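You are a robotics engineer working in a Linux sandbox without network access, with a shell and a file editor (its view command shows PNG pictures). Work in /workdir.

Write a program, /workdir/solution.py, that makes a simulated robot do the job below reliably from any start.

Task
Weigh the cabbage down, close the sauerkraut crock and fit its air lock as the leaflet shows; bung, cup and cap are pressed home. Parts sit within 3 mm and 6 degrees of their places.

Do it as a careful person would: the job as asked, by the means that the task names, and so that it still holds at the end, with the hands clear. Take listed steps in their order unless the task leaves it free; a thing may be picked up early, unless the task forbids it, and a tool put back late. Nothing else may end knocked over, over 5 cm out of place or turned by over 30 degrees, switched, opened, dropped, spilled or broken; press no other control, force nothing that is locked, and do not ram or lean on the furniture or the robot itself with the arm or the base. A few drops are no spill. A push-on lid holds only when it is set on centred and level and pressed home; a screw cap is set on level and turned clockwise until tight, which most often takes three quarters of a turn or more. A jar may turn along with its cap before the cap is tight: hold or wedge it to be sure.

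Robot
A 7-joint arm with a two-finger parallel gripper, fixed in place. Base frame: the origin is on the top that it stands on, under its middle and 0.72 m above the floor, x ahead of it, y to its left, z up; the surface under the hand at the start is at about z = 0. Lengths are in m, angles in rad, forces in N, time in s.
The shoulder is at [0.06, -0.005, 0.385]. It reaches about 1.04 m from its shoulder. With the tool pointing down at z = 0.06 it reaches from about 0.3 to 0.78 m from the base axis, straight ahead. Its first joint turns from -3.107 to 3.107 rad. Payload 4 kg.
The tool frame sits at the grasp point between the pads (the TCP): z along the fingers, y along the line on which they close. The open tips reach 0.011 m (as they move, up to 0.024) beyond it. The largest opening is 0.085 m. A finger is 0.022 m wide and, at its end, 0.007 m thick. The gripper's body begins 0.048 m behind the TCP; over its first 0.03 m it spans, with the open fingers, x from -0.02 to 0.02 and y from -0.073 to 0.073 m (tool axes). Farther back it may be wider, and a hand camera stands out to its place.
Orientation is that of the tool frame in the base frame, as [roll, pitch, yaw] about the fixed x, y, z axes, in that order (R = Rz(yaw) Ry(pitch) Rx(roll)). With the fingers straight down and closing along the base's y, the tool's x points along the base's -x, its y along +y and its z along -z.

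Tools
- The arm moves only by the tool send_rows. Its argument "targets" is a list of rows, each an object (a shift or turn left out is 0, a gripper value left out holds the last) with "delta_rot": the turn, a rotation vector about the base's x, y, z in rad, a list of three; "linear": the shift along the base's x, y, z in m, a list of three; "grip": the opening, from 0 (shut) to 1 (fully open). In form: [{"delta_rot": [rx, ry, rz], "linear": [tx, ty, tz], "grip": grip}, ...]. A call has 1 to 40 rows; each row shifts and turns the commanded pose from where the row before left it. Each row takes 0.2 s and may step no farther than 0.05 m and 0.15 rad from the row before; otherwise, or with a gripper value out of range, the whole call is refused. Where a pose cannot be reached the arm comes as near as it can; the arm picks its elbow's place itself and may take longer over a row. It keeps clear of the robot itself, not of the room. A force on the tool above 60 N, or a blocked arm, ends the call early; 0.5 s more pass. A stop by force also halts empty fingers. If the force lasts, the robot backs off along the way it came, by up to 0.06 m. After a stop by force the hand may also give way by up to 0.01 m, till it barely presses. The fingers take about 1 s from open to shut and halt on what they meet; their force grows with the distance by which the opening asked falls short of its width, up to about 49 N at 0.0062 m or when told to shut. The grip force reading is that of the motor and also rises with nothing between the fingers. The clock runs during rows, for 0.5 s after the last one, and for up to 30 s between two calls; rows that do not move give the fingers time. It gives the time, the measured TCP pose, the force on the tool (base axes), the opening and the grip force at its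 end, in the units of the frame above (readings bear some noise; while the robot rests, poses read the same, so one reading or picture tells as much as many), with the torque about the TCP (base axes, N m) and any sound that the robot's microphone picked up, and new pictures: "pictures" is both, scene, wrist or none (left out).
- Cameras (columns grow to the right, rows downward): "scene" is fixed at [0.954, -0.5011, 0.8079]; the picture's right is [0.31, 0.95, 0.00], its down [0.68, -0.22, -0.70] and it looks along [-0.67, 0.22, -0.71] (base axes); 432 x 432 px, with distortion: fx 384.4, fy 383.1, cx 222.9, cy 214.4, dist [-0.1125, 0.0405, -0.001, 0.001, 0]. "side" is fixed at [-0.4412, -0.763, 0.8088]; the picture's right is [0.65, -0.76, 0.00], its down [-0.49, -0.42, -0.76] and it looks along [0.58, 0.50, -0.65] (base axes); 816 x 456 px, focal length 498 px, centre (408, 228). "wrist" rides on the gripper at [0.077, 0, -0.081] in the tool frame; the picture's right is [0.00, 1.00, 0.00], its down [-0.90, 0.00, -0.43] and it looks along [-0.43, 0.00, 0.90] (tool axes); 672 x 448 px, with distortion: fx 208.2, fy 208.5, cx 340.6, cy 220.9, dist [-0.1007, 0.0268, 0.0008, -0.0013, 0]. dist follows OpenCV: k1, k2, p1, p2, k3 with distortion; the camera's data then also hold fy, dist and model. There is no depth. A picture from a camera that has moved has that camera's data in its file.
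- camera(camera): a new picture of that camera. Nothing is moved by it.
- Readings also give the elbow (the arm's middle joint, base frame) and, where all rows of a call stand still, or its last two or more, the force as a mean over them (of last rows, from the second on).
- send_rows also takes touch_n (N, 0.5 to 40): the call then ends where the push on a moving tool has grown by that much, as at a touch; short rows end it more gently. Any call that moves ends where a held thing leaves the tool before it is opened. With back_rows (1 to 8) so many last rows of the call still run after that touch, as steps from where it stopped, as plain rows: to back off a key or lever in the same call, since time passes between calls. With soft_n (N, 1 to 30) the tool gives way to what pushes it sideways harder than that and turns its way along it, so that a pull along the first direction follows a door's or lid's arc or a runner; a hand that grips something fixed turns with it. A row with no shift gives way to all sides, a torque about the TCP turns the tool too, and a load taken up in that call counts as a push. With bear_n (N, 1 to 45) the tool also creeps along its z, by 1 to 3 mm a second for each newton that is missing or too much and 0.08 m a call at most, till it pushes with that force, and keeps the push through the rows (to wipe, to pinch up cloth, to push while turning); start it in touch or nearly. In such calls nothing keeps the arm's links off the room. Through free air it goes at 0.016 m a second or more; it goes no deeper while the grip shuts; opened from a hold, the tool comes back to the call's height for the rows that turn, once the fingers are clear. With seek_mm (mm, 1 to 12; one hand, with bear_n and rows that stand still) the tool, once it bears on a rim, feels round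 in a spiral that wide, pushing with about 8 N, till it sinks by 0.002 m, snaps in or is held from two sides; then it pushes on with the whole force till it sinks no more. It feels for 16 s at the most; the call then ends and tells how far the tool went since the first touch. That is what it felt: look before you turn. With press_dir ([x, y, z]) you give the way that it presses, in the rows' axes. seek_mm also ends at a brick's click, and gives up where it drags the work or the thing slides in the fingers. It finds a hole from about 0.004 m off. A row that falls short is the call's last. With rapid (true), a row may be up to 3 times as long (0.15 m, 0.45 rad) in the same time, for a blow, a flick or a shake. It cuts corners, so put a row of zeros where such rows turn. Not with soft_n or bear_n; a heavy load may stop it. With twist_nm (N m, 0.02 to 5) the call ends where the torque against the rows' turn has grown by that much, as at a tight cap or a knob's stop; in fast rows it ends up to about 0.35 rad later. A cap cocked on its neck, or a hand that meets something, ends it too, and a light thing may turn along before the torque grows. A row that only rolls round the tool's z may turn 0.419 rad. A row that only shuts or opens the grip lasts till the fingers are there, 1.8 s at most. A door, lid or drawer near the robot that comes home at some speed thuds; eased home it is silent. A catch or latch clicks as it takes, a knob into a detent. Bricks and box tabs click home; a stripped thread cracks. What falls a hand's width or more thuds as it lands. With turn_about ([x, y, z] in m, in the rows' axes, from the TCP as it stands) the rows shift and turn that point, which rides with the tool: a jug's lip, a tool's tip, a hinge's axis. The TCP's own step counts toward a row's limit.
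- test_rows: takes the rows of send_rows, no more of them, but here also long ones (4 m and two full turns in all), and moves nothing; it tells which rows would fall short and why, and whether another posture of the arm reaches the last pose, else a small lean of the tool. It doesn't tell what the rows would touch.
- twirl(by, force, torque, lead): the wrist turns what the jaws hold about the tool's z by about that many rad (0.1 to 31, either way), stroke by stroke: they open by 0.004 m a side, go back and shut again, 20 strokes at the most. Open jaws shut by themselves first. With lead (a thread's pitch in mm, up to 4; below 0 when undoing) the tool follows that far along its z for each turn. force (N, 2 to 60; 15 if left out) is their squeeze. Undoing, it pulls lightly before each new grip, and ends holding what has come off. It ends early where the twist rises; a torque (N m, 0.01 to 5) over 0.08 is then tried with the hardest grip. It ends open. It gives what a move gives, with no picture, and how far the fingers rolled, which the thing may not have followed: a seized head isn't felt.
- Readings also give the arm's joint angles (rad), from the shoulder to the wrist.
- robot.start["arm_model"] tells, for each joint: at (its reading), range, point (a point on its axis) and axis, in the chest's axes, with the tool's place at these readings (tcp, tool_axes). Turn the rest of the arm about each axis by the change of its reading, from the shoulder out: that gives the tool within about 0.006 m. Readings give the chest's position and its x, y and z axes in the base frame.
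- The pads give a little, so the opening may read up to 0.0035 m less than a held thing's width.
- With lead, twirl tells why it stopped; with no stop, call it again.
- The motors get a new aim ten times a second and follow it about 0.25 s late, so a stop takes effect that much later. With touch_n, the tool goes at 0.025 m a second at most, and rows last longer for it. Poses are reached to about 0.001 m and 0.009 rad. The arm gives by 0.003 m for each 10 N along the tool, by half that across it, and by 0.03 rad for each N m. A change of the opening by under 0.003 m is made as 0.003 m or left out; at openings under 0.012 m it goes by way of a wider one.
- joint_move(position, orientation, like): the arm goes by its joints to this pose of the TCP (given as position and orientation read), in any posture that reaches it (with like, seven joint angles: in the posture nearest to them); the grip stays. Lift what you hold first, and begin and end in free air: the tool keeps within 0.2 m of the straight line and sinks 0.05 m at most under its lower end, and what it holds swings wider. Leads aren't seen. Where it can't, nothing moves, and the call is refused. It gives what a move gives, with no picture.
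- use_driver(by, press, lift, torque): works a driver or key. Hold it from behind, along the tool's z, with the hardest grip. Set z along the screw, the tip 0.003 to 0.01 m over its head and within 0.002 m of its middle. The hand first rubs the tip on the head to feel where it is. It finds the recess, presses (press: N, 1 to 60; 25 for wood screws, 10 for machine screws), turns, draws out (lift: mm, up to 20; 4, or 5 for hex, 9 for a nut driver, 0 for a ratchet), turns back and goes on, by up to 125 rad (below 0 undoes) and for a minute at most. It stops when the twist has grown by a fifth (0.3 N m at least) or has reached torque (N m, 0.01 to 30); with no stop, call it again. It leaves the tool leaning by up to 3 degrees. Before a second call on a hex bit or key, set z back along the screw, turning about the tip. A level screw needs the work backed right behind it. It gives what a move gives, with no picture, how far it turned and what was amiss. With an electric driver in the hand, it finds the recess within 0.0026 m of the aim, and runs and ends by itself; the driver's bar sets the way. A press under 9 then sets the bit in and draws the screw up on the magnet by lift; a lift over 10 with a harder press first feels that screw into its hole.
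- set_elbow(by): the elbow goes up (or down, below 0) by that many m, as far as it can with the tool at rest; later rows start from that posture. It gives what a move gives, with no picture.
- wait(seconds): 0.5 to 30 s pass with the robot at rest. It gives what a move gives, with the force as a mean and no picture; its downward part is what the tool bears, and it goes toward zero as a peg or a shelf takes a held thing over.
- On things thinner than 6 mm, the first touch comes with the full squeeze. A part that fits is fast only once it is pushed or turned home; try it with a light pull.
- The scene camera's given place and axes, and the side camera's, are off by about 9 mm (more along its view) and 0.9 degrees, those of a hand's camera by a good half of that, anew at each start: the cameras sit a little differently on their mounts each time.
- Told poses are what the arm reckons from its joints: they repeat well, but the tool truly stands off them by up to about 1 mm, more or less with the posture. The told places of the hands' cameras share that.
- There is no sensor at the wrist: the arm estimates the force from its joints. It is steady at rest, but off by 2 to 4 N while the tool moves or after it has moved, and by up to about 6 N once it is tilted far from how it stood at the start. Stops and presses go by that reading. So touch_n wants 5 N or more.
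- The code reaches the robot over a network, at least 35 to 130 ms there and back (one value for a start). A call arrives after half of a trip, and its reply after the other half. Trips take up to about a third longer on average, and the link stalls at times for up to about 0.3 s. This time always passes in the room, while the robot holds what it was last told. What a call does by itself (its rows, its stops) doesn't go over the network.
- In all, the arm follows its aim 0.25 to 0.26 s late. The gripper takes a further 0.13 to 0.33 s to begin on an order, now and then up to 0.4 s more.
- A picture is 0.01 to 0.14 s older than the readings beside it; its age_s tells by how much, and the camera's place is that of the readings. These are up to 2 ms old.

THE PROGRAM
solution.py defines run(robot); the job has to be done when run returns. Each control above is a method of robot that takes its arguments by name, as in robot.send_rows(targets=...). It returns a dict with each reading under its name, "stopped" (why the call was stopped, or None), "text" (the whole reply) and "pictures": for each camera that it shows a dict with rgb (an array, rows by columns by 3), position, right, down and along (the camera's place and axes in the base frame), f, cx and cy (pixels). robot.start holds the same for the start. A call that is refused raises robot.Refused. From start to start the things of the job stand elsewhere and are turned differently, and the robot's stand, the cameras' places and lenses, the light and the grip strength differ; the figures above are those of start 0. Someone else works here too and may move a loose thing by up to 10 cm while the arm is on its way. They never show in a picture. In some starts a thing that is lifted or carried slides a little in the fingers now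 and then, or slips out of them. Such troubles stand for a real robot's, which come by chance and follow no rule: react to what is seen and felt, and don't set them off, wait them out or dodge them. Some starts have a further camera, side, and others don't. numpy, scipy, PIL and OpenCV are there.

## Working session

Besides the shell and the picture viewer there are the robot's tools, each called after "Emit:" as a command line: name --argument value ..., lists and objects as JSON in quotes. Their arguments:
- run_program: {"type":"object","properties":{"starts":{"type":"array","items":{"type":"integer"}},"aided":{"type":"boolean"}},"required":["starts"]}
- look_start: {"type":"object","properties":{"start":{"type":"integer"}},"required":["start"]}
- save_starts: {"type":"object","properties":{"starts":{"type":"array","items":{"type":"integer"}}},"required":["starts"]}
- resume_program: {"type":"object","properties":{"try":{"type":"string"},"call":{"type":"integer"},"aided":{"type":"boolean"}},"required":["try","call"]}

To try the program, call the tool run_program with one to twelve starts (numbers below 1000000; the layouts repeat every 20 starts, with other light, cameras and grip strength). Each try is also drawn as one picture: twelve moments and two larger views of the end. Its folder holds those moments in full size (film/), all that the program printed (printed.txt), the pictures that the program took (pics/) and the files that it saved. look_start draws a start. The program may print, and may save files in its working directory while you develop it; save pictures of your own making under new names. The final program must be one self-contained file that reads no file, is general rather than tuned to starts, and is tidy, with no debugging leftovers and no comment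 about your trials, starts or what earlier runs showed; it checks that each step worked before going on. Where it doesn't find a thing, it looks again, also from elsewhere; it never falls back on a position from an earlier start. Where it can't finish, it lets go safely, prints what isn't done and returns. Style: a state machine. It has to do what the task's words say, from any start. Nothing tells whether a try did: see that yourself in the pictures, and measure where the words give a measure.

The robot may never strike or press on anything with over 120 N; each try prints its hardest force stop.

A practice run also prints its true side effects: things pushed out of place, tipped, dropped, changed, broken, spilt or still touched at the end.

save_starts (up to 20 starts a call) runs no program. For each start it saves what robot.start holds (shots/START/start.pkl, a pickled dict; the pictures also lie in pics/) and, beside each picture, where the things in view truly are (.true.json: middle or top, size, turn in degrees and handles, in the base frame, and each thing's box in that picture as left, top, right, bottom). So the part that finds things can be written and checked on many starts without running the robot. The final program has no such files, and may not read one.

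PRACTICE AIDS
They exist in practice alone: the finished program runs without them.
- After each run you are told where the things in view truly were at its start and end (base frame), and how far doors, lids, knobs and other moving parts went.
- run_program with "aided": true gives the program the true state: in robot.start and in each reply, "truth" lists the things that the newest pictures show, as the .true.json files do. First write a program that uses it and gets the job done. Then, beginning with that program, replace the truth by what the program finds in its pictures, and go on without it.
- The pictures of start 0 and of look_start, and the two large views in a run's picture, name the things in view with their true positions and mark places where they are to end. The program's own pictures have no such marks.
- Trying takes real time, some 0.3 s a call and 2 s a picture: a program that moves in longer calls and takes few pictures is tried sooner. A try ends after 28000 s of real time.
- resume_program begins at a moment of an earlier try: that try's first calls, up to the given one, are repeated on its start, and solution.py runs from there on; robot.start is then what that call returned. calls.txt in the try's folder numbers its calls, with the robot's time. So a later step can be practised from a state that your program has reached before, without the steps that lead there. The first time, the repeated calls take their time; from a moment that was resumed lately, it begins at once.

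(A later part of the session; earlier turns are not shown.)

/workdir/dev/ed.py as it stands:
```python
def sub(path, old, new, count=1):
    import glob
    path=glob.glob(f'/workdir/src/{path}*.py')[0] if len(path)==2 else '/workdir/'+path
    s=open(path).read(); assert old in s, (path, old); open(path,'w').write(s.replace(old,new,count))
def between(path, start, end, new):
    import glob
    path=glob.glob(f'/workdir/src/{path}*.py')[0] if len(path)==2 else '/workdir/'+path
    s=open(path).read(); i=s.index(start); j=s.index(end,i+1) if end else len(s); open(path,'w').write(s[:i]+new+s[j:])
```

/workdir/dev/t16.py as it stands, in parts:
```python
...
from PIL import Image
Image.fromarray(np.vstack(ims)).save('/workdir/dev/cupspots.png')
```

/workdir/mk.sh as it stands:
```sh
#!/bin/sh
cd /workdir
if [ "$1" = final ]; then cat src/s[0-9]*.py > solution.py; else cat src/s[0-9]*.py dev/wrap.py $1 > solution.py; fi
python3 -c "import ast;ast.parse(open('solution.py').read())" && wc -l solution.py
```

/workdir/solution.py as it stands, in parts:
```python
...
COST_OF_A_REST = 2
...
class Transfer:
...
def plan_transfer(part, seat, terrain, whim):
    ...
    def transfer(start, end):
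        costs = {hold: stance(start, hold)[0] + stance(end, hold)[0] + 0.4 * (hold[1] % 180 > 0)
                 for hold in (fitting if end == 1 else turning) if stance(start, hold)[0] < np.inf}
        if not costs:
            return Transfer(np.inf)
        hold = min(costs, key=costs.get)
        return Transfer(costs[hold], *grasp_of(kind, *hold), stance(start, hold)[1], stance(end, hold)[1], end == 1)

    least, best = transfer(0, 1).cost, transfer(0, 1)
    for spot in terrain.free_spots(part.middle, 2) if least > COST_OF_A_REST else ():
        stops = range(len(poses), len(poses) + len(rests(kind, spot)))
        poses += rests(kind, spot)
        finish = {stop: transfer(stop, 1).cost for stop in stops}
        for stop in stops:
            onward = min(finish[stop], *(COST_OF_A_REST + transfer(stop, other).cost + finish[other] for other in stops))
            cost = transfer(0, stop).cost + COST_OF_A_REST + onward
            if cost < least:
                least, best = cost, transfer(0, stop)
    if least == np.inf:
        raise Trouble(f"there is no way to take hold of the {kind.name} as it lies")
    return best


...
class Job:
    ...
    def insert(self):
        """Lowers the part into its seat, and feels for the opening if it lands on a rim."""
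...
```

Emit:
run_program --starts '[5037,5138,5239,5340,5441,5542,5643,5744,5845,5946,6047,6151]'

```text
start 5037: the program ran to its end; ended at 717 s after 355 calls; force stops 0; side effects: none; picture: runs/019_start5037/film.png
truly, at the start (base frame, m): sauerkraut crock middle [0.163, -0.224, 0.09], turned -2.0 degrees; pressing disc middle [-0.023, -0.275, 0.035], turned -2.0 degrees; half weight middle [-0.001, -0.439, 0.031], turned 174.0 degrees; half weight middle [-0.113, -0.421, 0.031], turned -105.0 degrees; rubber gasket middle [0.414, -0.306, 0.017], turned 95.0 degrees; crock lid middle [-0.185, -0.26, 0.036], turned -2.0 degrees; air lock bell middle [0.252, -0.395, 0.03], turned -34.0 degrees; rubber bung middle [0.637, -0.383, 0.013], turned 112.0 degrees; air lock cup middle [0.382, -0.426, 0.03], turned 75.0 degrees; air lock cap middle [0.564, -0.317, 0.022], turned 178.0 degrees; crock board middle [0.161, -0.299, 0.017], turned -2.0 degrees
truly, at the end (base frame, m): sauerkraut crock middle [0.163, -0.225, 0.09], turned -2.0 degrees; pressing disc middle [0.163, -0.225, 0.133], turned 43.0 degrees; half weight middle [0.163, -0.253, 0.137], turned 179.0 degrees; half weight middle [0.163, -0.195, 0.137], turned -1.0 degrees; rubber gasket middle [0.164, -0.225, 0.167], turned 78.0 degrees; crock lid middle [0.164, -0.224, 0.187], turned 45.0 degrees; air lock bell middle [0.164, -0.225, 0.252], turned -35.0 degrees; rubber bung middle [0.164, -0.224, 0.21], turned -129.0 degrees; air lock cup middle [0.164, -0.224, 0.235], turned -83.0 degrees; air lock cap middle [0.164, -0.224, 0.266], turned 147.0 degrees; crock board middle [0.161, -0.299, 0.017], turned -2.0 degrees; crock leaflet middle [0.442, 0.049, 0.133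], turned -15.0 degrees
truly, parts that move: microwave power dial turns from 0 (shut) to 180 (open) degrees: 180 at the start, 180 to 180 on the way, 180 at the end; microwave timer dial turns from 0 (shut) to 300 (open) degrees: 0 at the start, 0 to 0 on the way, 0 at the end; radio volume knob turns from 0 (shut) to 270 (open) degrees: 0 at the start, 0 to 0 on the way, 0 at the end; radio tuning knob turns from 0 (shut) to 270 (open) degrees: 0 at the start, 0 to 0 on the way, 0 at the end
grasp: the lid is no longer between the fingers
The crock is closed and its air lock is fitted.

start 5138: the program ran to its end; ended at 576 s after 288 calls; force stops 0; side effects: none; picture: runs/019_start5138/film.png
truly, at the start (base frame, m): sauerkraut crock middle [0.144, -0.225, 0.09], turned 1.0 degrees; pressing disc middle [-0.024, -0.333, 0.035], turned -87.0 degrees; half weight middle [0.2, -0.394, 0.031], turned -108.0 degrees; half weight middle [-0.144, -0.445, 0.031], turned 9.0 degrees; rubber gasket middle [0.35, -0.281, 0.017], turned 1.0 degrees; crock lid middle [-0.202, -0.275, 0.036], turned 1.0 degrees; air lock bell middle [0.103, -0.394, 0.03], turned 59.0 degrees; rubber bung middle [0.311, -0.163, 0.025], turned -45.0 degrees; air lock cup middle [0.566, -0.303, 0.03], turned -23.0 degrees; air lock cap middle [0.53, -0.397, 0.022], turned 124.0 degrees; crock leaflet middle [0.419, 0.023, 0.133], turned 8.0 degrees
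truly, at the end (base frame, m): sauerkraut crock middle [0.144, -0.225, 0.09], turned 1.0 degrees; pressing disc middle [0.144, -0.225, 0.133], turned -57.0 degrees; half weight middle [0.145, -0.196, 0.137], turned 1.0 degrees; half weight middle [0.145, -0.254, 0.137], turned -179.0 degrees; rubber gasket middle [0.144, -0.224, 0.167], turned -42.0 degrees; crock lid middle [0.143, -0.225, 0.187], turned 61.0 degrees; air lock bell middle [0.144, -0.226, 0.252], turned 73.0 degrees; rubber bung middle [0.143, -0.225, 0.21], turned -95.0 degrees; air lock cup middle [0.143, -0.225, 0.235], turned 125.0 degrees; air lock cap middle [0.143, -0.225, 0.266], turned 95.0 degrees; crock leaflet middle [0.419, 0.023, 0.133], turned 8.0 degrees; crock board middle [0.145, -0.3, 0.017], turned 1.0 degrees
truly, parts that move: microwave power dial turns from 0 (shut) to 180 (open) degrees: 180 at the start, 180 to 180 on the way, 180 at the end; microwave timer dial turns from 0 (shut) to 300 (open) degrees: 0 at the start, 0 to 0 on the way, 0 at the end; radio volume knob turns from 0 (shut) to 270 (open) degrees: 0 at the start, 0 to 0 on the way, 0 at the end; radio tuning knob turns from 0 (shut) to 270 (open) degrees: 0 at the start, 0 to 0 on the way, 0 at the end
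The crock is closed and its air lock is fitted.

start 5239: the program ran to its end; ended at 582 s after 288 calls; force stops 0; side effects: none; picture: runs/019_start5239/film.png
truly, at the start (base frame, m): sauerkraut crock middle [0.191, -0.227, 0.09], turned 2.0 degrees; pressing disc middle [0.008, -0.288, 0.035], turned 2.0 degrees; half weight middle [0.192, -0.41, 0.031], turned 154.0 degrees; half weight middle [-0.125, -0.433, 0.031], turned -3.0 degrees; rubber gasket middle [0.398, -0.28, 0.017], turned 2.0 degrees; crock lid middle [-0.154, -0.284, 0.036], turned 2.0 degrees; air lock bell middle [0.499, -0.373, 0.03], turned -11.0 degrees; rubber bung middle [0.078, -0.424, 0.025], turned -150.0 degrees; air lock cup middle [0.533, -0.298, 0.03], turned -40.0 degrees; air lock cap middle [0.557, -0.413, 0.022], turned -16.0 degrees; crock board middle [0.193, -0.302, 0.017], turned 2.0 degrees
truly, at the end (base frame, m): sauerkraut crock middle [0.191, -0.227, 0.09], turned 2.0 degrees; pressing disc middle [0.191, -0.227, 0.133], turned 47.0 degrees; half weight middle [0.192, -0.256, 0.137], turned -178.0 degrees; half weight middle [0.19, -0.197, 0.137], turned 2.0 degrees; rubber gasket middle [0.191, -0.228, 0.167], turned -11.0 degrees; crock lid middle [0.191, -0.228, 0.187], turned 63.0 degrees; air lock bell middle [0.192, -0.229, 0.252], turned -26.0 degrees; rubber bung middle [0.191, -0.228, 0.21], turned -125.0 degrees; air lock cup middle [0.191, -0.228, 0.235], turned -72.0 degrees; air lock cap middle [0.191, -0.228, 0.266], turned -27.0 degrees; crock board middle [0.193, -0.302, 0.017], turned 2.0 degrees; crock leaflet middle [0.429, 0.046, 0.133], turned 3.0 degrees
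truly, parts that move: microwave power dial turns from 0 (shut) to 180 (open) degrees: 180 at the start, 180 to 180 on the way, 180 at the end; microwave timer dial turns from 0 (shut) to 300 (open) degrees: 0 at the start, 0 to 0 on the way, 0 at the end; radio volume knob turns from 0 (shut) to 270 (open) degrees: 0 at the start, 0 to 0 on the way, 0 at the end; radio tuning knob turns from 0 (shut) to 270 (open) degrees: 0 at the start, 0 to 0 on the way, 0 at the end
The crock is closed and its air lock is fitted.

start 5340: the program ran to its end; ended at 654 s after 325 calls; force stops 0; side effects: none; picture: runs/019_start5340/film.png
truly, at the start (base frame, m): sauerkraut crock middle [0.142, -0.225, 0.09], turned 1.0 degrees; pressing disc middle [-0.043, -0.282, 0.035], turned 1.0 degrees; half weight middle [0.105, -0.375, 0.031], turned -39.0 degrees; half weight middle [-0.08, -0.449, 0.031], turned 139.0 degrees; rubber gasket middle [0.367, -0.213, 0.017], turned 17.0 degrees; crock lid middle [-0.205, -0.274, 0.036], turned 1.0 degrees; air lock bell middle [0.202, -0.361, 0.03], turned -166.0 degrees; rubber bung middle [0.569, -0.357, 0.025], turned -125.0 degrees; air lock cup middle [0.644, -0.23, 0.018], turned -152.0 degrees; air lock cap middle [0.367, -0.422, 0.022], turned -177.0 degrees
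truly, at the end (base frame, m): sauerkraut crock middle [0.142, -0.225, 0.09], turned 1.0 degrees; pressing disc middle [0.142, -0.225, 0.133], turned 32.0 degrees; half weight middle [0.142, -0.197, 0.137], turned 1.0 degrees; half weight middle [0.142, -0.254, 0.137], turned -179.0 degrees; rubber gasket middle [0.142, -0.226, 0.167], turned -12.0 degrees; crock lid middle [0.142, -0.226, 0.187], turned 61.0 degrees; air lock bell middle [0.142, -0.226, 0.252], turned -166.0 degrees; rubber bung middle [0.142, -0.226, 0.21], turned -170.0 degrees; air lock cup middle [0.142, -0.226, 0.235], turned -95.0 degrees; air lock cap middle [0.142, -0.226, 0.266], turned 169.0 degrees; crock board middle [0.143, -0.3, 0.017], turned 1.0 degrees; crock leaflet middle [0.479, 0.031, 0.133], turned -3.0 degrees
truly, parts that move: microwave power dial turns from 0 (shut) to 180 (open) degrees: 180 at the start, 180 to 180 on the way, 180 at the end; microwave timer dial turns from 0 (shut) to 300 (open) degrees: 0 at the start, 0 to 0 on the way, 0 at the end; radio volume knob turns from 0 (shut) to 270 (open) degrees: 0 at the start, 0 to 0 on the way, 0 at the end
grasp: the gasket is no longer between the fingers
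The crock is closed and its air lock is fitted.

start 5441: the program ran to its end; ended at 652 s after 318 calls; force stops 0; side effects: none; picture: runs/019_start5441/film.png
truly, at the start (base frame, m): sauerkraut crock middle [0.167, -0.224, 0.09], turned 2.0 degrees; pressing disc middle [-0.016, -0.285, 0.035], turned 2.0 degrees; half weight middle [0.211, -0.429, 0.031], turned 155.0 degrees; half weight middle [-0.01, -0.442, 0.031], turned 90.0 degrees; rubber gasket middle [0.428, -0.253, 0.017], turned 95.0 degrees; crock lid middle [-0.178, -0.281, 0.036], turned 2.0 degrees; air lock bell middle [0.194, -0.345, 0.03], turned -154.0 degrees; rubber bung middle [0.105, -0.341, 0.025], turned -55.0 degrees; air lock cup middle [0.571, -0.404, 0.03], turned -35.0 degrees; air lock cap middle [0.469, -0.424, 0.022], turned 126.0 degrees
truly, at the end (base frame, m): sauerkraut crock middle [0.167, -0.224, 0.09], turned 2.0 degrees; pressing disc middle [0.167, -0.224, 0.133], turned 49.0 degrees; half weight middle [0.169, -0.253, 0.137], turned -178.0 degrees; half weight middle [0.166, -0.195, 0.137], turned 2.0 degrees; rubber gasket middle [0.167, -0.225, 0.167], turned 37.0 degrees; crock lid middle [0.167, -0.224, 0.187], turned 77.0 degrees; air lock bell middle [0.167, -0.225, 0.252], turned -136.0 degrees; rubber bung middle [0.167, -0.224, 0.21], turned -26.0 degrees; air lock cup middle [0.167, -0.224, 0.235], turned -74.0 degrees; air lock cap middle [0.167, -0.224, 0.266], turned 113.0 degrees; crock board middle [0.17, -0.299, 0.017], turned 2.0 degrees; crock leaflet middle [0.419, 0.04, 0.133], turned 6.0 degrees
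truly, parts that move: microwave power dial turns from 0 (shut) to 180 (open) degrees: 180 at the start, 180 to 180 on the way, 180 at the end; microwave timer dial turns from 0 (shut) to 300 (open) degrees: 0 at the start, 0 to 0 on the way, 0 at the end; radio volume knob turns from 0 (shut) to 270 (open) degrees: 0 at the start, 0 to 0 on the way, 0 at the end
carry: the half weight slipped out of the fingers
The crock is closed and its air lock is fitted.

start 5542: the program ran to its end; ended at 665 s after 323 calls; force stops 0; side effects: none; picture: runs/019_start5542/film.png
truly, at the start (base frame, m): sauerkraut crock middle [0.149, -0.236, 0.09], turned 1.0 degrees; pressing disc middle [0.18, -0.43, 0.035], turned 144.0 degrees; half weight middle [0.009, -0.454, 0.031], turned 97.0 degrees; half weight middle [-0.206, -0.414, 0.031], turned 163.0 degrees; rubber gasket middle [0.355, -0.293, 0.017], turned 1.0 degrees; crock lid middle [-0.197, -0.285, 0.036], turned 1.0 degrees; air lock bell middle [0.603, -0.362, 0.012], turned 92.0 degrees; rubber bung middle [0.391, -0.424, 0.025], turned 6.0 degrees; air lock cup middle [0.312, -0.16, 0.03], turned 16.0 degrees; air lock cap middle [0.513, -0.409, 0.022], turned 147.0 degrees; crock leaflet middle [0.477, 0.06, 0.133], turned 4.0 degrees
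truly, at the end (base frame, m): sauerkraut crock middle [0.149, -0.236, 0.09], turned 1.0 degrees; pressing disc middle [0.149, -0.236, 0.133], turned 145.0 degrees; half weight middle [0.148, -0.207, 0.137], turned 1.0 degrees; half weight middle [0.15, -0.266, 0.137], turned -180.0 degrees; rubber gasket middle [0.149, -0.236, 0.167], turned -26.0 degrees; crock lid middle [0.149, -0.236, 0.187], turned 44.0 degrees; air lock bell middle [0.148, -0.236, 0.252], turned -41.0 degrees; rubber bung middle [0.149, -0.236, 0.21], turned -23.0 degrees; air lock cup middle [0.149, -0.236, 0.235], turned 121.0 degrees; air lock cap middle [0.149, -0.236, 0.266], turned 117.0 degrees; crock board middle [0.15, -0.311, 0.017], turned 1.0 degrees
truly, parts that move: microwave power dial turns from 0 (shut) to 180 (open) degrees: 180 at the start, 180 to 180 on the way, 180 at the end; microwave timer dial turns from 0 (shut) to 300 (open) degrees: 0 at the start, 0 to 0 on the way, 0 at the end; radio tuning knob turns from 0 (shut) to 270 (open) degrees: 0 at the start, 0 to 0 on the way, 0 at the end; radio volume knob turns from 0 (shut) to 270 (open) degrees: 0 at the start, 0 to 0 on the way, 0 at the end
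The crock is closed and its air lock is fitted.

start 5643: the program ran to its end; ended at 589 s after 296 calls; force stops 0; side effects: none; picture: runs/019_start5643/film.png
truly, at the start (base frame, m): sauerkraut crock middle [0.158, -0.217, 0.09], turned 0.0 degrees; pressing disc middle [0.01, -0.397, 0.035], turned 64.0 degrees; half weight middle [0.195, -0.432, 0.031], turned -76.0 degrees; half weight middle [-0.164, -0.447, 0.031], turned 10.0 degrees; rubber gasket middle [0.376, -0.223, 0.017], turned -67.0 degrees; crock lid middle [-0.189, -0.26, 0.036], turned 0.0 degrees; air lock bell middle [0.414, -0.361, 0.03], turned -115.0 degrees; rubber bung middle [0.341, -0.407, 0.025], turned -15.0 degrees; air lock cup middle [0.477, -0.434, 0.03], turned -33.0 degrees; air lock cap middle [0.529, -0.335, 0.022], turned -30.0 degrees; crock leaflet middle [0.426, 0.072, 0.133], turned -5.0 degrees
truly, at the end (base frame, m): sauerkraut crock middle [0.159, -0.218, 0.09], turned 0.0 degrees; pressing disc middle [0.158, -0.217, 0.133], turned 93.0 degrees; half weight middle [0.158, -0.245, 0.137], turned 180.0 degrees; half weight middle [0.159, -0.188, 0.137], turned -1.0 degrees; rubber gasket middle [0.159, -0.217, 0.167], turned -68.0 degrees; crock lid middle [0.158, -0.216, 0.187], turned 74.0 degrees; air lock bell middle [0.158, -0.217, 0.252], turned -131.0 degrees; rubber bung middle [0.158, -0.216, 0.21], turned -5.0 degrees; air lock cup middle [0.158, -0.216, 0.235], turned -81.0 degrees; air lock cap middle [0.158, -0.216, 0.266], turned -60.0 degrees; crock board middle [0.158, -0.292, 0.017], turned 0.0 degrees
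truly, parts that move: microwave power dial turns from 0 (shut) to 180 (open) degrees: 180 at the start, 180 to 180 on the way, 180 at the end; microwave timer dial turns from 0 (shut) to 300 (open) degrees: 0 at the start, 0 to 0 on the way, 0 at the end; radio volume knob turns from 0 (shut) to 270 (open) degrees: 0 at the start, 0 to 0 on the way, 0 at the end; radio tuning knob turns from 0 (shut) to 270 (open) degrees: 0 at the start, 0 to 0 on the way, 0 at the end
carry: the half weight slipped out of the fingers
The crock is closed and its air lock is fitted.

start 5744: the program ran to its end; ended at 695 s after 324 calls; force stops 0; side effects: none; picture: runs/019_start5744/film.png
truly, at the start (base frame, m): sauerkraut crock middle [0.165, -0.22, 0.09], turned -1.0 degrees; pressing disc middle [0.013, -0.404, 0.035], turned 50.0 degrees; half weight middle [0.205, -0.388, 0.031], turned 90.0 degrees; half weight middle [-0.165, -0.398, 0.031], turned -162.0 degrees; rubber gasket middle [0.348, -0.237, 0.017], turned -2.0 degrees; crock lid middle [-0.182, -0.26, 0.036], turned -1.0 degrees; air lock bell middle [0.328, -0.431, 0.03], turned 59.0 degrees; rubber bung middle [0.126, -0.456, 0.025], turned 91.0 degrees; air lock cup middle [0.651, -0.261, 0.018], turned 6.0 degrees; air lock cap middle [0.602, -0.367, 0.019], turned 169.0 degrees; crock leaflet middle [0.464, 0.073, 0.133], turned -8.0 degrees
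truly, at the end (base frame, m): sauerkraut crock middle [0.165, -0.221, 0.09], turned -1.0 degrees; pressing disc middle [0.166, -0.221, 0.133], turned 80.0 degrees; half weight middle [0.166, -0.192, 0.137], turned -1.0 degrees; half weight middle [0.164, -0.25, 0.137], turned 179.0 degrees; rubber gasket middle [0.165, -0.221, 0.167], turned -64.0 degrees; crock lid middle [0.165, -0.222, 0.187], turned 74.0 degrees; air lock bell middle [0.164, -0.222, 0.252], turned 60.0 degrees; rubber bung middle [0.165, -0.222, 0.21], turned 96.0 degrees; air lock cup middle [0.165, -0.222, 0.235], turned 49.0 degrees; air lock cap middle [0.165, -0.222, 0.266], turned -162.0 degrees; crock board middle [0.164, -0.295, 0.017], turned -1.0 degrees
truly, parts that move: microwave power dial turns from 0 (shut) to 180 (open) degrees: 180 at the start, 180 to 180 on the way, 180 at the end; microwave timer dial turns from 0 (shut) to 300 (open) degrees: 0 at the start, 0 to 0 on the way, 0 at the end; radio volume knob turns from 0 (shut) to 270 (open) degrees: 0 at the start, 0 to 0 on the way, 0 at the end; radio tuning knob turns from 0 (shut) to 270 (open) degrees: 0 at the start, 0 to 0 on the way, 0 at the end
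grasp: the bung is no longer between the fingers
The crock is closed and its air lock is fitted.

start 5845: the program ran to its end; ended at 685 s after 323 calls; force stops 0; side effects: none; picture: runs/019_start5845/film.png
truly, at the start (base frame, m): sauerkraut crock middle [0.149, -0.222, 0.09], turned 1.0 degrees; pressing disc middle [-0.036, -0.28, 0.035], turned 1.0 degrees; half weight middle [0.001, -0.405, 0.031], turned 1.0 degrees; half weight middle [-0.148, -0.454, 0.031], turned -23.0 degrees; rubber gasket middle [0.172, -0.407, 0.017], turned 12.0 degrees; crock lid middle [-0.198, -0.272, 0.036], turned 1.0 degrees; air lock bell middle [0.547, -0.269, 0.03], turned 141.0 degrees; rubber bung middle [0.486, -0.383, 0.025], turned 11.0 degrees; air lock cup middle [0.38, -0.264, 0.03], turned 94.0 degrees; air lock cap middle [0.282, -0.289, 0.022], turned -84.0 degrees; crock board middle [0.15, -0.297, 0.017], turned 1.0 degrees
truly, at the end (base frame, m): sauerkraut crock middle [0.149, -0.222, 0.09], turned 1.0 degrees; pressing disc middle [0.148, -0.221, 0.133], turned 32.0 degrees; half weight middle [0.148, -0.192, 0.137], turned 1.0 degrees; half weight middle [0.149, -0.249, 0.137], turned -179.0 degrees; rubber gasket middle [0.148, -0.221, 0.167], turned 12.0 degrees; crock lid middle [0.149, -0.222, 0.187], turned 61.0 degrees; air lock bell middle [0.149, -0.222, 0.252], turned 93.0 degrees; rubber bung middle [0.149, -0.222, 0.21], turned -17.0 degrees; air lock cup middle [0.149, -0.222, 0.235], turned 123.0 degrees; air lock cap middle [0.149, -0.222, 0.266], turned -71.0 degrees; crock board middle [0.15, -0.297, 0.017], turned 1.0 degrees; crock leaflet middle [0.441, 0.053, 0.133], turned -14.0 degrees
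truly, parts that move: microwave power dial turns from 0 (shut) to 180 (open) degrees: 180 at the start, 180 to 180 on the way, 180 at the end; microwave timer dial turns from 0 (shut) to 300 (open) degrees: 0 at the start, 0 to 0 on the way, 0 at the end; radio volume knob turns from 0 (shut) to 270 (open) degrees: 0 at the start, 0 to 0 on the way, 0 at the end
grasp: the air lock cap is no longer between the fingers
The crock is closed and its air lock is fitted.

start 5946: the program ran to its end; ended at 573 s after 285 calls; force stops 0; side effects: none; picture: runs/019_start5946/film.png
truly, at the start (base frame, m): sauerkraut crock middle [0.155, -0.224, 0.09], turned 0.0 degrees; pressing disc middle [-0.03, -0.278, 0.035], turned 0.0 degrees; half weight middle [0.022, -0.415, 0.031], turned -23.0 degrees; half weight middle [-0.192, -0.432, 0.031], turned 149.0 degrees; rubber gasket middle [0.384, -0.277, 0.017], turned -77.0 degrees; crock lid middle [-0.192, -0.267, 0.036], turned 0.0 degrees; air lock bell middle [0.191, -0.34, 0.03], turned -127.0 degrees; rubber bung middle [0.139, -0.433, 0.025], turned 113.0 degrees; air lock cup middle [0.538, -0.411, 0.03], turned 87.0 degrees; air lock cap middle [0.318, -0.436, 0.022], turned 77.0 degrees; crock leaflet middle [0.48, 0.049, 0.133], turned -12.0 degrees
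truly, at the end (base frame, m): sauerkraut crock middle [0.155, -0.224, 0.09], turned 0.0 degrees; pressing disc middle [0.155, -0.224, 0.133], turned 44.0 degrees; half weight middle [0.155, -0.195, 0.137], turned -1.0 degrees; half weight middle [0.154, -0.252, 0.137], turned 179.0 degrees; rubber gasket middle [0.156, -0.223, 0.167], turned -93.0 degrees; crock lid middle [0.156, -0.224, 0.187], turned 75.0 degrees; air lock bell middle [0.157, -0.224, 0.252], turned -115.0 degrees; rubber bung middle [0.156, -0.224, 0.21], turned 128.0 degrees; air lock cup middle [0.156, -0.224, 0.235], turned -76.0 degrees; air lock cap middle [0.156, -0.224, 0.266], turned 79.0 degrees; crock board middle [0.155, -0.299, 0.017], turned 0.0 degrees
truly, parts that move: microwave timer dial turns from 0 (shut) to 300 (open) degrees: 0 at the start, 0 to 0 on the way, 0 at the end; microwave power dial turns from 0 (shut) to 180 (open) degrees: 180 at the start, 180 to 180 on the way, 180 at the end; radio volume knob turns from 0 (shut) to 270 (open) degrees: 0 at the start, 0 to 0 on the way, 0 at the end; radio tuning knob turns from 0 (shut) to 270 (open) degrees: 0 at the start, 0 to 0 on the way, 0 at the end
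The crock is closed and its air lock is fitted.

start 6047: the program ran to its end; ended at 651 s after 318 calls; force stops 0; side effects: none; picture: runs/019_start6047/film.png
truly, at the start (base frame, m): sauerkraut crock middle [0.153, -0.215, 0.09], turned -1.0 degrees; pressing disc middle [-0.033, -0.267, 0.035], turned -1.0 degrees; half weight middle [0.01, -0.44, 0.031], turned 111.0 degrees; half weight middle [-0.229, -0.421, 0.031], turned 139.0 degrees; rubber gasket middle [0.373, -0.238, 0.017], turned 19.0 degrees; crock lid middle [-0.195, -0.255, 0.036], turned -1.0 degrees; air lock bell middle [0.109, -0.431, 0.03], turned -31.0 degrees; rubber bung middle [0.608, -0.261, 0.013], turned -49.0 degrees; air lock cup middle [0.464, -0.441, 0.03], turned 73.0 degrees; air lock cap middle [0.283, -0.413, 0.022], turned -107.0 degrees; crock board middle [0.152, -0.29, 0.017], turned -1.0 degrees
truly, at the end (base frame, m): sauerkraut crock middle [0.153, -0.216, 0.09], turned -1.0 degrees; pressing disc middle [0.153, -0.216, 0.133], turned 44.0 degrees; half weight middle [0.153, -0.187, 0.137], turned -1.0 degrees; half weight middle [0.152, -0.246, 0.137], turned 179.0 degrees; rubber gasket middle [0.152, -0.216, 0.167], turned -26.0 degrees; crock lid middle [0.152, -0.216, 0.187], turned 73.0 degrees; air lock bell middle [0.152, -0.216, 0.252], turned -4.0 degrees; rubber bung middle [0.152, -0.216, 0.21], turned 97.0 degrees; air lock cup middle [0.152, -0.216, 0.235], turned -75.0 degrees; air lock cap middle [0.152, -0.216, 0.266], turned -107.0 degrees; crock leaflet middle [0.41, 0.021, 0.133], turned 1.0 degrees; crock board middle [0.152, -0.291, 0.017], turned -1.0 degrees
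truly, parts that move: microwave power dial turns from 0 (shut) to 180 (open) degrees: 180 at the start, 180 to 180 on the way, 180 at the end; microwave timer dial turns from 0 (shut) to 300 (open) degrees: 0 at the start, 0 to 0 on the way, 0 at the end; radio volume knob turns from 0 (shut) to 270 (open) degrees: 0 at the start, 0 to 0 on the way, 0 at the end; radio tuning knob turns from 0 (shut) to 270 (open) degrees: 0 at the start, 0 to 0 on the way, 0 at the end
The crock is closed and its air lock is fitted.

start 6151: the program ran to its end; ended at 752 s after 360 calls; force stops 0; side effects: none; picture: runs/019_start6151/film.png
truly, at the start (base frame, m): sauerkraut crock middle [0.151, -0.235, 0.09], turned 0.0 degrees; pressing disc middle [-0.034, -0.289, 0.035], turned 0.0 degrees; half weight middle [0.111, -0.392, 0.031], turned 123.0 degrees; half weight middle [-0.049, -0.436, 0.031], turned -76.0 degrees; rubber gasket middle [0.356, -0.296, 0.017], turned 0.0 degrees; crock lid middle [-0.196, -0.278, 0.036], turned 0.0 degrees; air lock bell middle [0.618, -0.314, 0.012], turned 88.0 degrees; rubber bung middle [0.529, -0.446, 0.025], turned 28.0 degrees; air lock cup middle [0.31, -0.162, 0.03], turned -40.0 degrees; air lock cap middle [0.36, -0.455, 0.022], turned 140.0 degrees; crock leaflet middle [0.409, 0.071, 0.133], turned 12.0 degrees
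truly, at the end (base frame, m): sauerkraut crock middle [0.151, -0.235, 0.09], turned 0.0 degrees; pressing disc middle [0.151, -0.234, 0.133], turned 29.0 degrees; half weight middle [0.152, -0.205, 0.137], turned -1.0 degrees; half weight middle [0.151, -0.263, 0.137], turned 179.0 degrees; rubber gasket middle [0.152, -0.234, 0.167], turned -29.0 degrees; crock lid middle [0.152, -0.235, 0.187], turned 59.0 degrees; air lock bell middle [0.152, -0.235, 0.252], turned 159.0 degrees; rubber bung middle [0.152, -0.235, 0.21], turned -8.0 degrees; air lock cup middle [0.152, -0.235, 0.235], turned 119.0 degrees; air lock cap middle [0.152, -0.235, 0.266], turned 125.0 degrees; crock board middle [0.151, -0.31, 0.017], turned 0.0 degrees
truly, parts that move: microwave power dial turns from 0 (shut) to 180 (open) degrees: 180 at the start, 180 to 180 on the way, 180 at the end; microwave timer dial turns from 0 (shut) to 300 (open) degrees: 0 at the start, 0 to 0 on the way, 0 at the end; radio tuning knob turns from 0 (shut) to 270 (open) degrees: 0 at the start, 0 to 0 on the way, 0 at the end; radio volume knob turns from 0 (shut) to 270 (open) degrees: 0 at the start, 0 to 0 on the way, 0 at the end
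The crock is closed and its air lock is fitted.
```

```bash
cd /workdir && for d in runs/019_*; do echo -n "$(basename $d) l$(grep -c leant $d/log.txt) r$(grep -c REFUSED $d/log.txt) o$(grep -c 'out of reach' $d/log.txt) s$(grep -c "'heard': 'snap" $d/log.txt); "; done; echo; grep -h 'heard' runs/019_*/log.txt | grep -o "'heard': '[^']*'" | sort | uniq -c
./mk.sh final && awk '{ if (length($0)>120) print FILENAME": "FNR": "length($0) }' solution.py; grep -nE 'open\(|pickle|truth|imwrite|imread|TODO|debug|start [0-9]|trial' solution.py; python3 - <<'E'
import ast,re,collections
s=open('/workdir/solution.py').read(); t=ast.parse(s)
words=collections.Counter(re.findall(r'[A-Za-z_]\w*',s))
names=set()
for n in ast.walk(t):
    if isinstance(n,(ast.FunctionDef,ast.ClassDef)): names.add(n.name)
    elif isinstance(n,ast.Name) and isinstance(n.ctx,ast.Store): names.add(n.id)
    elif isinstance(n,ast.Attribute) and isinstance(n.ctx,ast.Store): names.add(n.attr)
    elif isinstance(n,ast.alias): names.add((n.asname or n.name).split('.')[0])
print('used once:',[n for n in names if words[n]<2])
E
sed -n 1,60p solution.py; grep -n '#' solution.py | grep -v '# ---' | cut -c1-150
```

```text
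019_start5037 l0 r0 o0 s3; 019_start5138 l0 r0 o0 s3; 019_start5239 l0 r0 o0 s3; 019_start5340 l0 r0 o0 s3; 019_start5441 l0 r0 o0 s3; 019_start5542 l0 r0 o0 s3; 019_start5643 l0 r0 o0 s3; 019_start5744 l0 r0 o0 s3; 019_start5845 l0 r0 o0 s3; 019_start5946 l0 r0 o0 s3; 019_start6047 l0 r0 o0 s3; 019_start6151 l0 r0 o0 s3; 
     36 'heard': 'snap'
1755 solution.py
solution.py: 1244: 121
used once: ['realign', 'locate', 'leave', 'X', 'press', 'recover', 'survey', 'set_down']
"""Closes a sauerkraut crock and fits its air lock, part by part in the leaflet's order.

Each part is found by fitting its shape to the wrist camera's pictures, turned over on the
board if need be, lowered into its seat by touch, pressed home if it is a push fit, and
inspected before the next one is begun.
"""
import itertools
from dataclasses import dataclass
from enum import Enum, auto
from functools import cache, cached_property

import cv2
import numpy as np
from numpy.linalg import inv as inverse
from scipy import ndimage
from scipy.optimize import least_squares
from scipy.spatial.transform import Rotation

MM = 1e-3
DEG = np.pi / 180
X, Y, Z = np.eye(3)


# --------------------------------------------------------------------------
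# Poses (4 x 4 matrices)
# --------------------------------------------------------------------------

def unit(vectors):
    return vectors / np.maximum(np.linalg.norm(vectors, axis=-1, keepdims=True), 1e-12)


def heading(angle):
    return np.array([np.cos(angle), np.sin(angle), 0.0])


def bearing(vector):
    return np.arctan2(vector[1], vector[0])


def level(vector):
    return vector * np.array([1, 1, 0])


def sideways(first, second):
    return np.linalg.norm(level(first - second))


def turn(vector):
    return cv2.Rodrigues(np.asarray(vector, float))[0]


def turn_between(start, end):
    """The rotation vector, in base axes, from one pose to another."""
    return Rotation.from_matrix(end[:3, :3] @ start[:3, :3].T).as_rotvec()


def pose_at(position=(0, 0, 0), axes=np.eye(3)):
    pose = np.eye(4)
    pose[:3, :3], pose[:3, 3] = axes, position
    return pose
25:# Poses (4 x 4 matrices)
107:# Shapes
237:# The things of the job. Own frames: origin under the axis, z up; sizes in mm.
243:    contrast: tuple     # the direction in which its colour differs from its surroundings
244:    level: float        # the height at which it is compared
245:    inner: float        # a radius that lies on the thing
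246:    outer: float        # a radius that lies beside it
247:    least: tuple        # bounds of its colour
249:    support: float      # the share of its edges that must be seen
258:    pinch: tuple        # the point that is taken between the pads
259:    depth: float        # how far the finger tips reach past that point
260:    widths: dict        # the part's width there, by the side that the camera is on, degrees
261:    squeeze: float      # how far the opening asked falls short of that width
262:    leans: tuple        # angles of the fingers to the part's axis that allow fitting it, degrees
263:    seat: float         # its foot's height over the foot of the crock, or of the lid if it goes on that
264:    entry: float        # how far it slides down into its seat
265:    slack: float        # how far above its seat it may be let go
266:    rim: float = 0      # the height on the seated part at which the finger tips meet a rim
267:    release: float = 14  # how much wider than the part the fingers may open in its seat
278:    lying: tuple = ()   # its tilts when it lies on its side, degrees
349:STAND_ON_BOARD = pose_at((346 * MM, 28 * MM, BOARD_TOP))    # the stand is a fixed part of the board
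356:    support: float = 0.0    # the share of its expected edges that the pictures show
357:    evidence: float = 0.0   # edge length seen less edge length missed, in pixels
369:# The hand's own shape (tool frame)
394:# Vision: the shapes' edges are fitted to the edges in the wrist camera's pictures
397:# How far a fit may move a thing: shifts along x, y, z and turns about them.
402:IN_FINGERS = np.array([3 * MM, 0.3 * MM, 3 * MM, 0.3 * DEG, 5 * DEG, 0.3 * DEG])    # in tool axes
798:# Room to move in
871:# The arm
919:                cramped += 5 * max(0, -0.05 - pitch)    # a mast stands behind the arm
952:        self.held = None    # the part in the fingers, posed in the tool frame
953:        self.lost = None    # a part that has slipped out, posed where that happened
1139:# Choosing grasps and viewpoints
1151:    grasp: np.ndarray = None    # the tool's pose in the part's frame
1152:    width: float = None         # the part's width between the pads
1153:    start: np.ndarray = None    # the part's pose when it is taken
1154:    goal: np.ndarray = None     # and when it is let go
1155:    final: bool = False         # whether that is its seat, not a rest on the board
1163:    if abs(lean) > 100:     # the part may be standing on its head
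1301:# The job, as a state machine
1305:SWEEPS = (  # x of each stop, y, z, the side of the camera
1310:MOST_STEPS = 90     # for each part
1341:        self.loose = []     # things seen on the board or table
1342:        self.fitted = []    # parts in their seats, in the leaflet's order
1343:        self.leads = []     # places at which to look for the next part
```

```bash
cd /workdir && python3 - <<'E'
import sys; sys.path.insert(0,'/workdir/dev')
from ed import *
sub('s5','''            onward = min(finish[stop], *(COST_OF_A_REST + transfer(stop, other).cost + finish[other] for other in stops))
            cost = transfer(0, stop).cost + COST_OF_A_REST + onward
''','''            by_another = COST_OF_A_REST + min(transfer(stop, other).cost + finish[other] for other in stops)
            cost = transfer(0, stop).cost + COST_OF_A_REST + min(finish[stop], by_another)
''')
E
./mk.sh final && tail -5 solution.py && python3 -c "import solution; print(solution.run)" && md5sum solution.py
```

```text
1755 solution.py
        return State.END


def run(robot):
    Job(robot).run()
<function run at 0x7f81e0d33560>
f865a038f3ef687893af487f3d257392  solution.py
```

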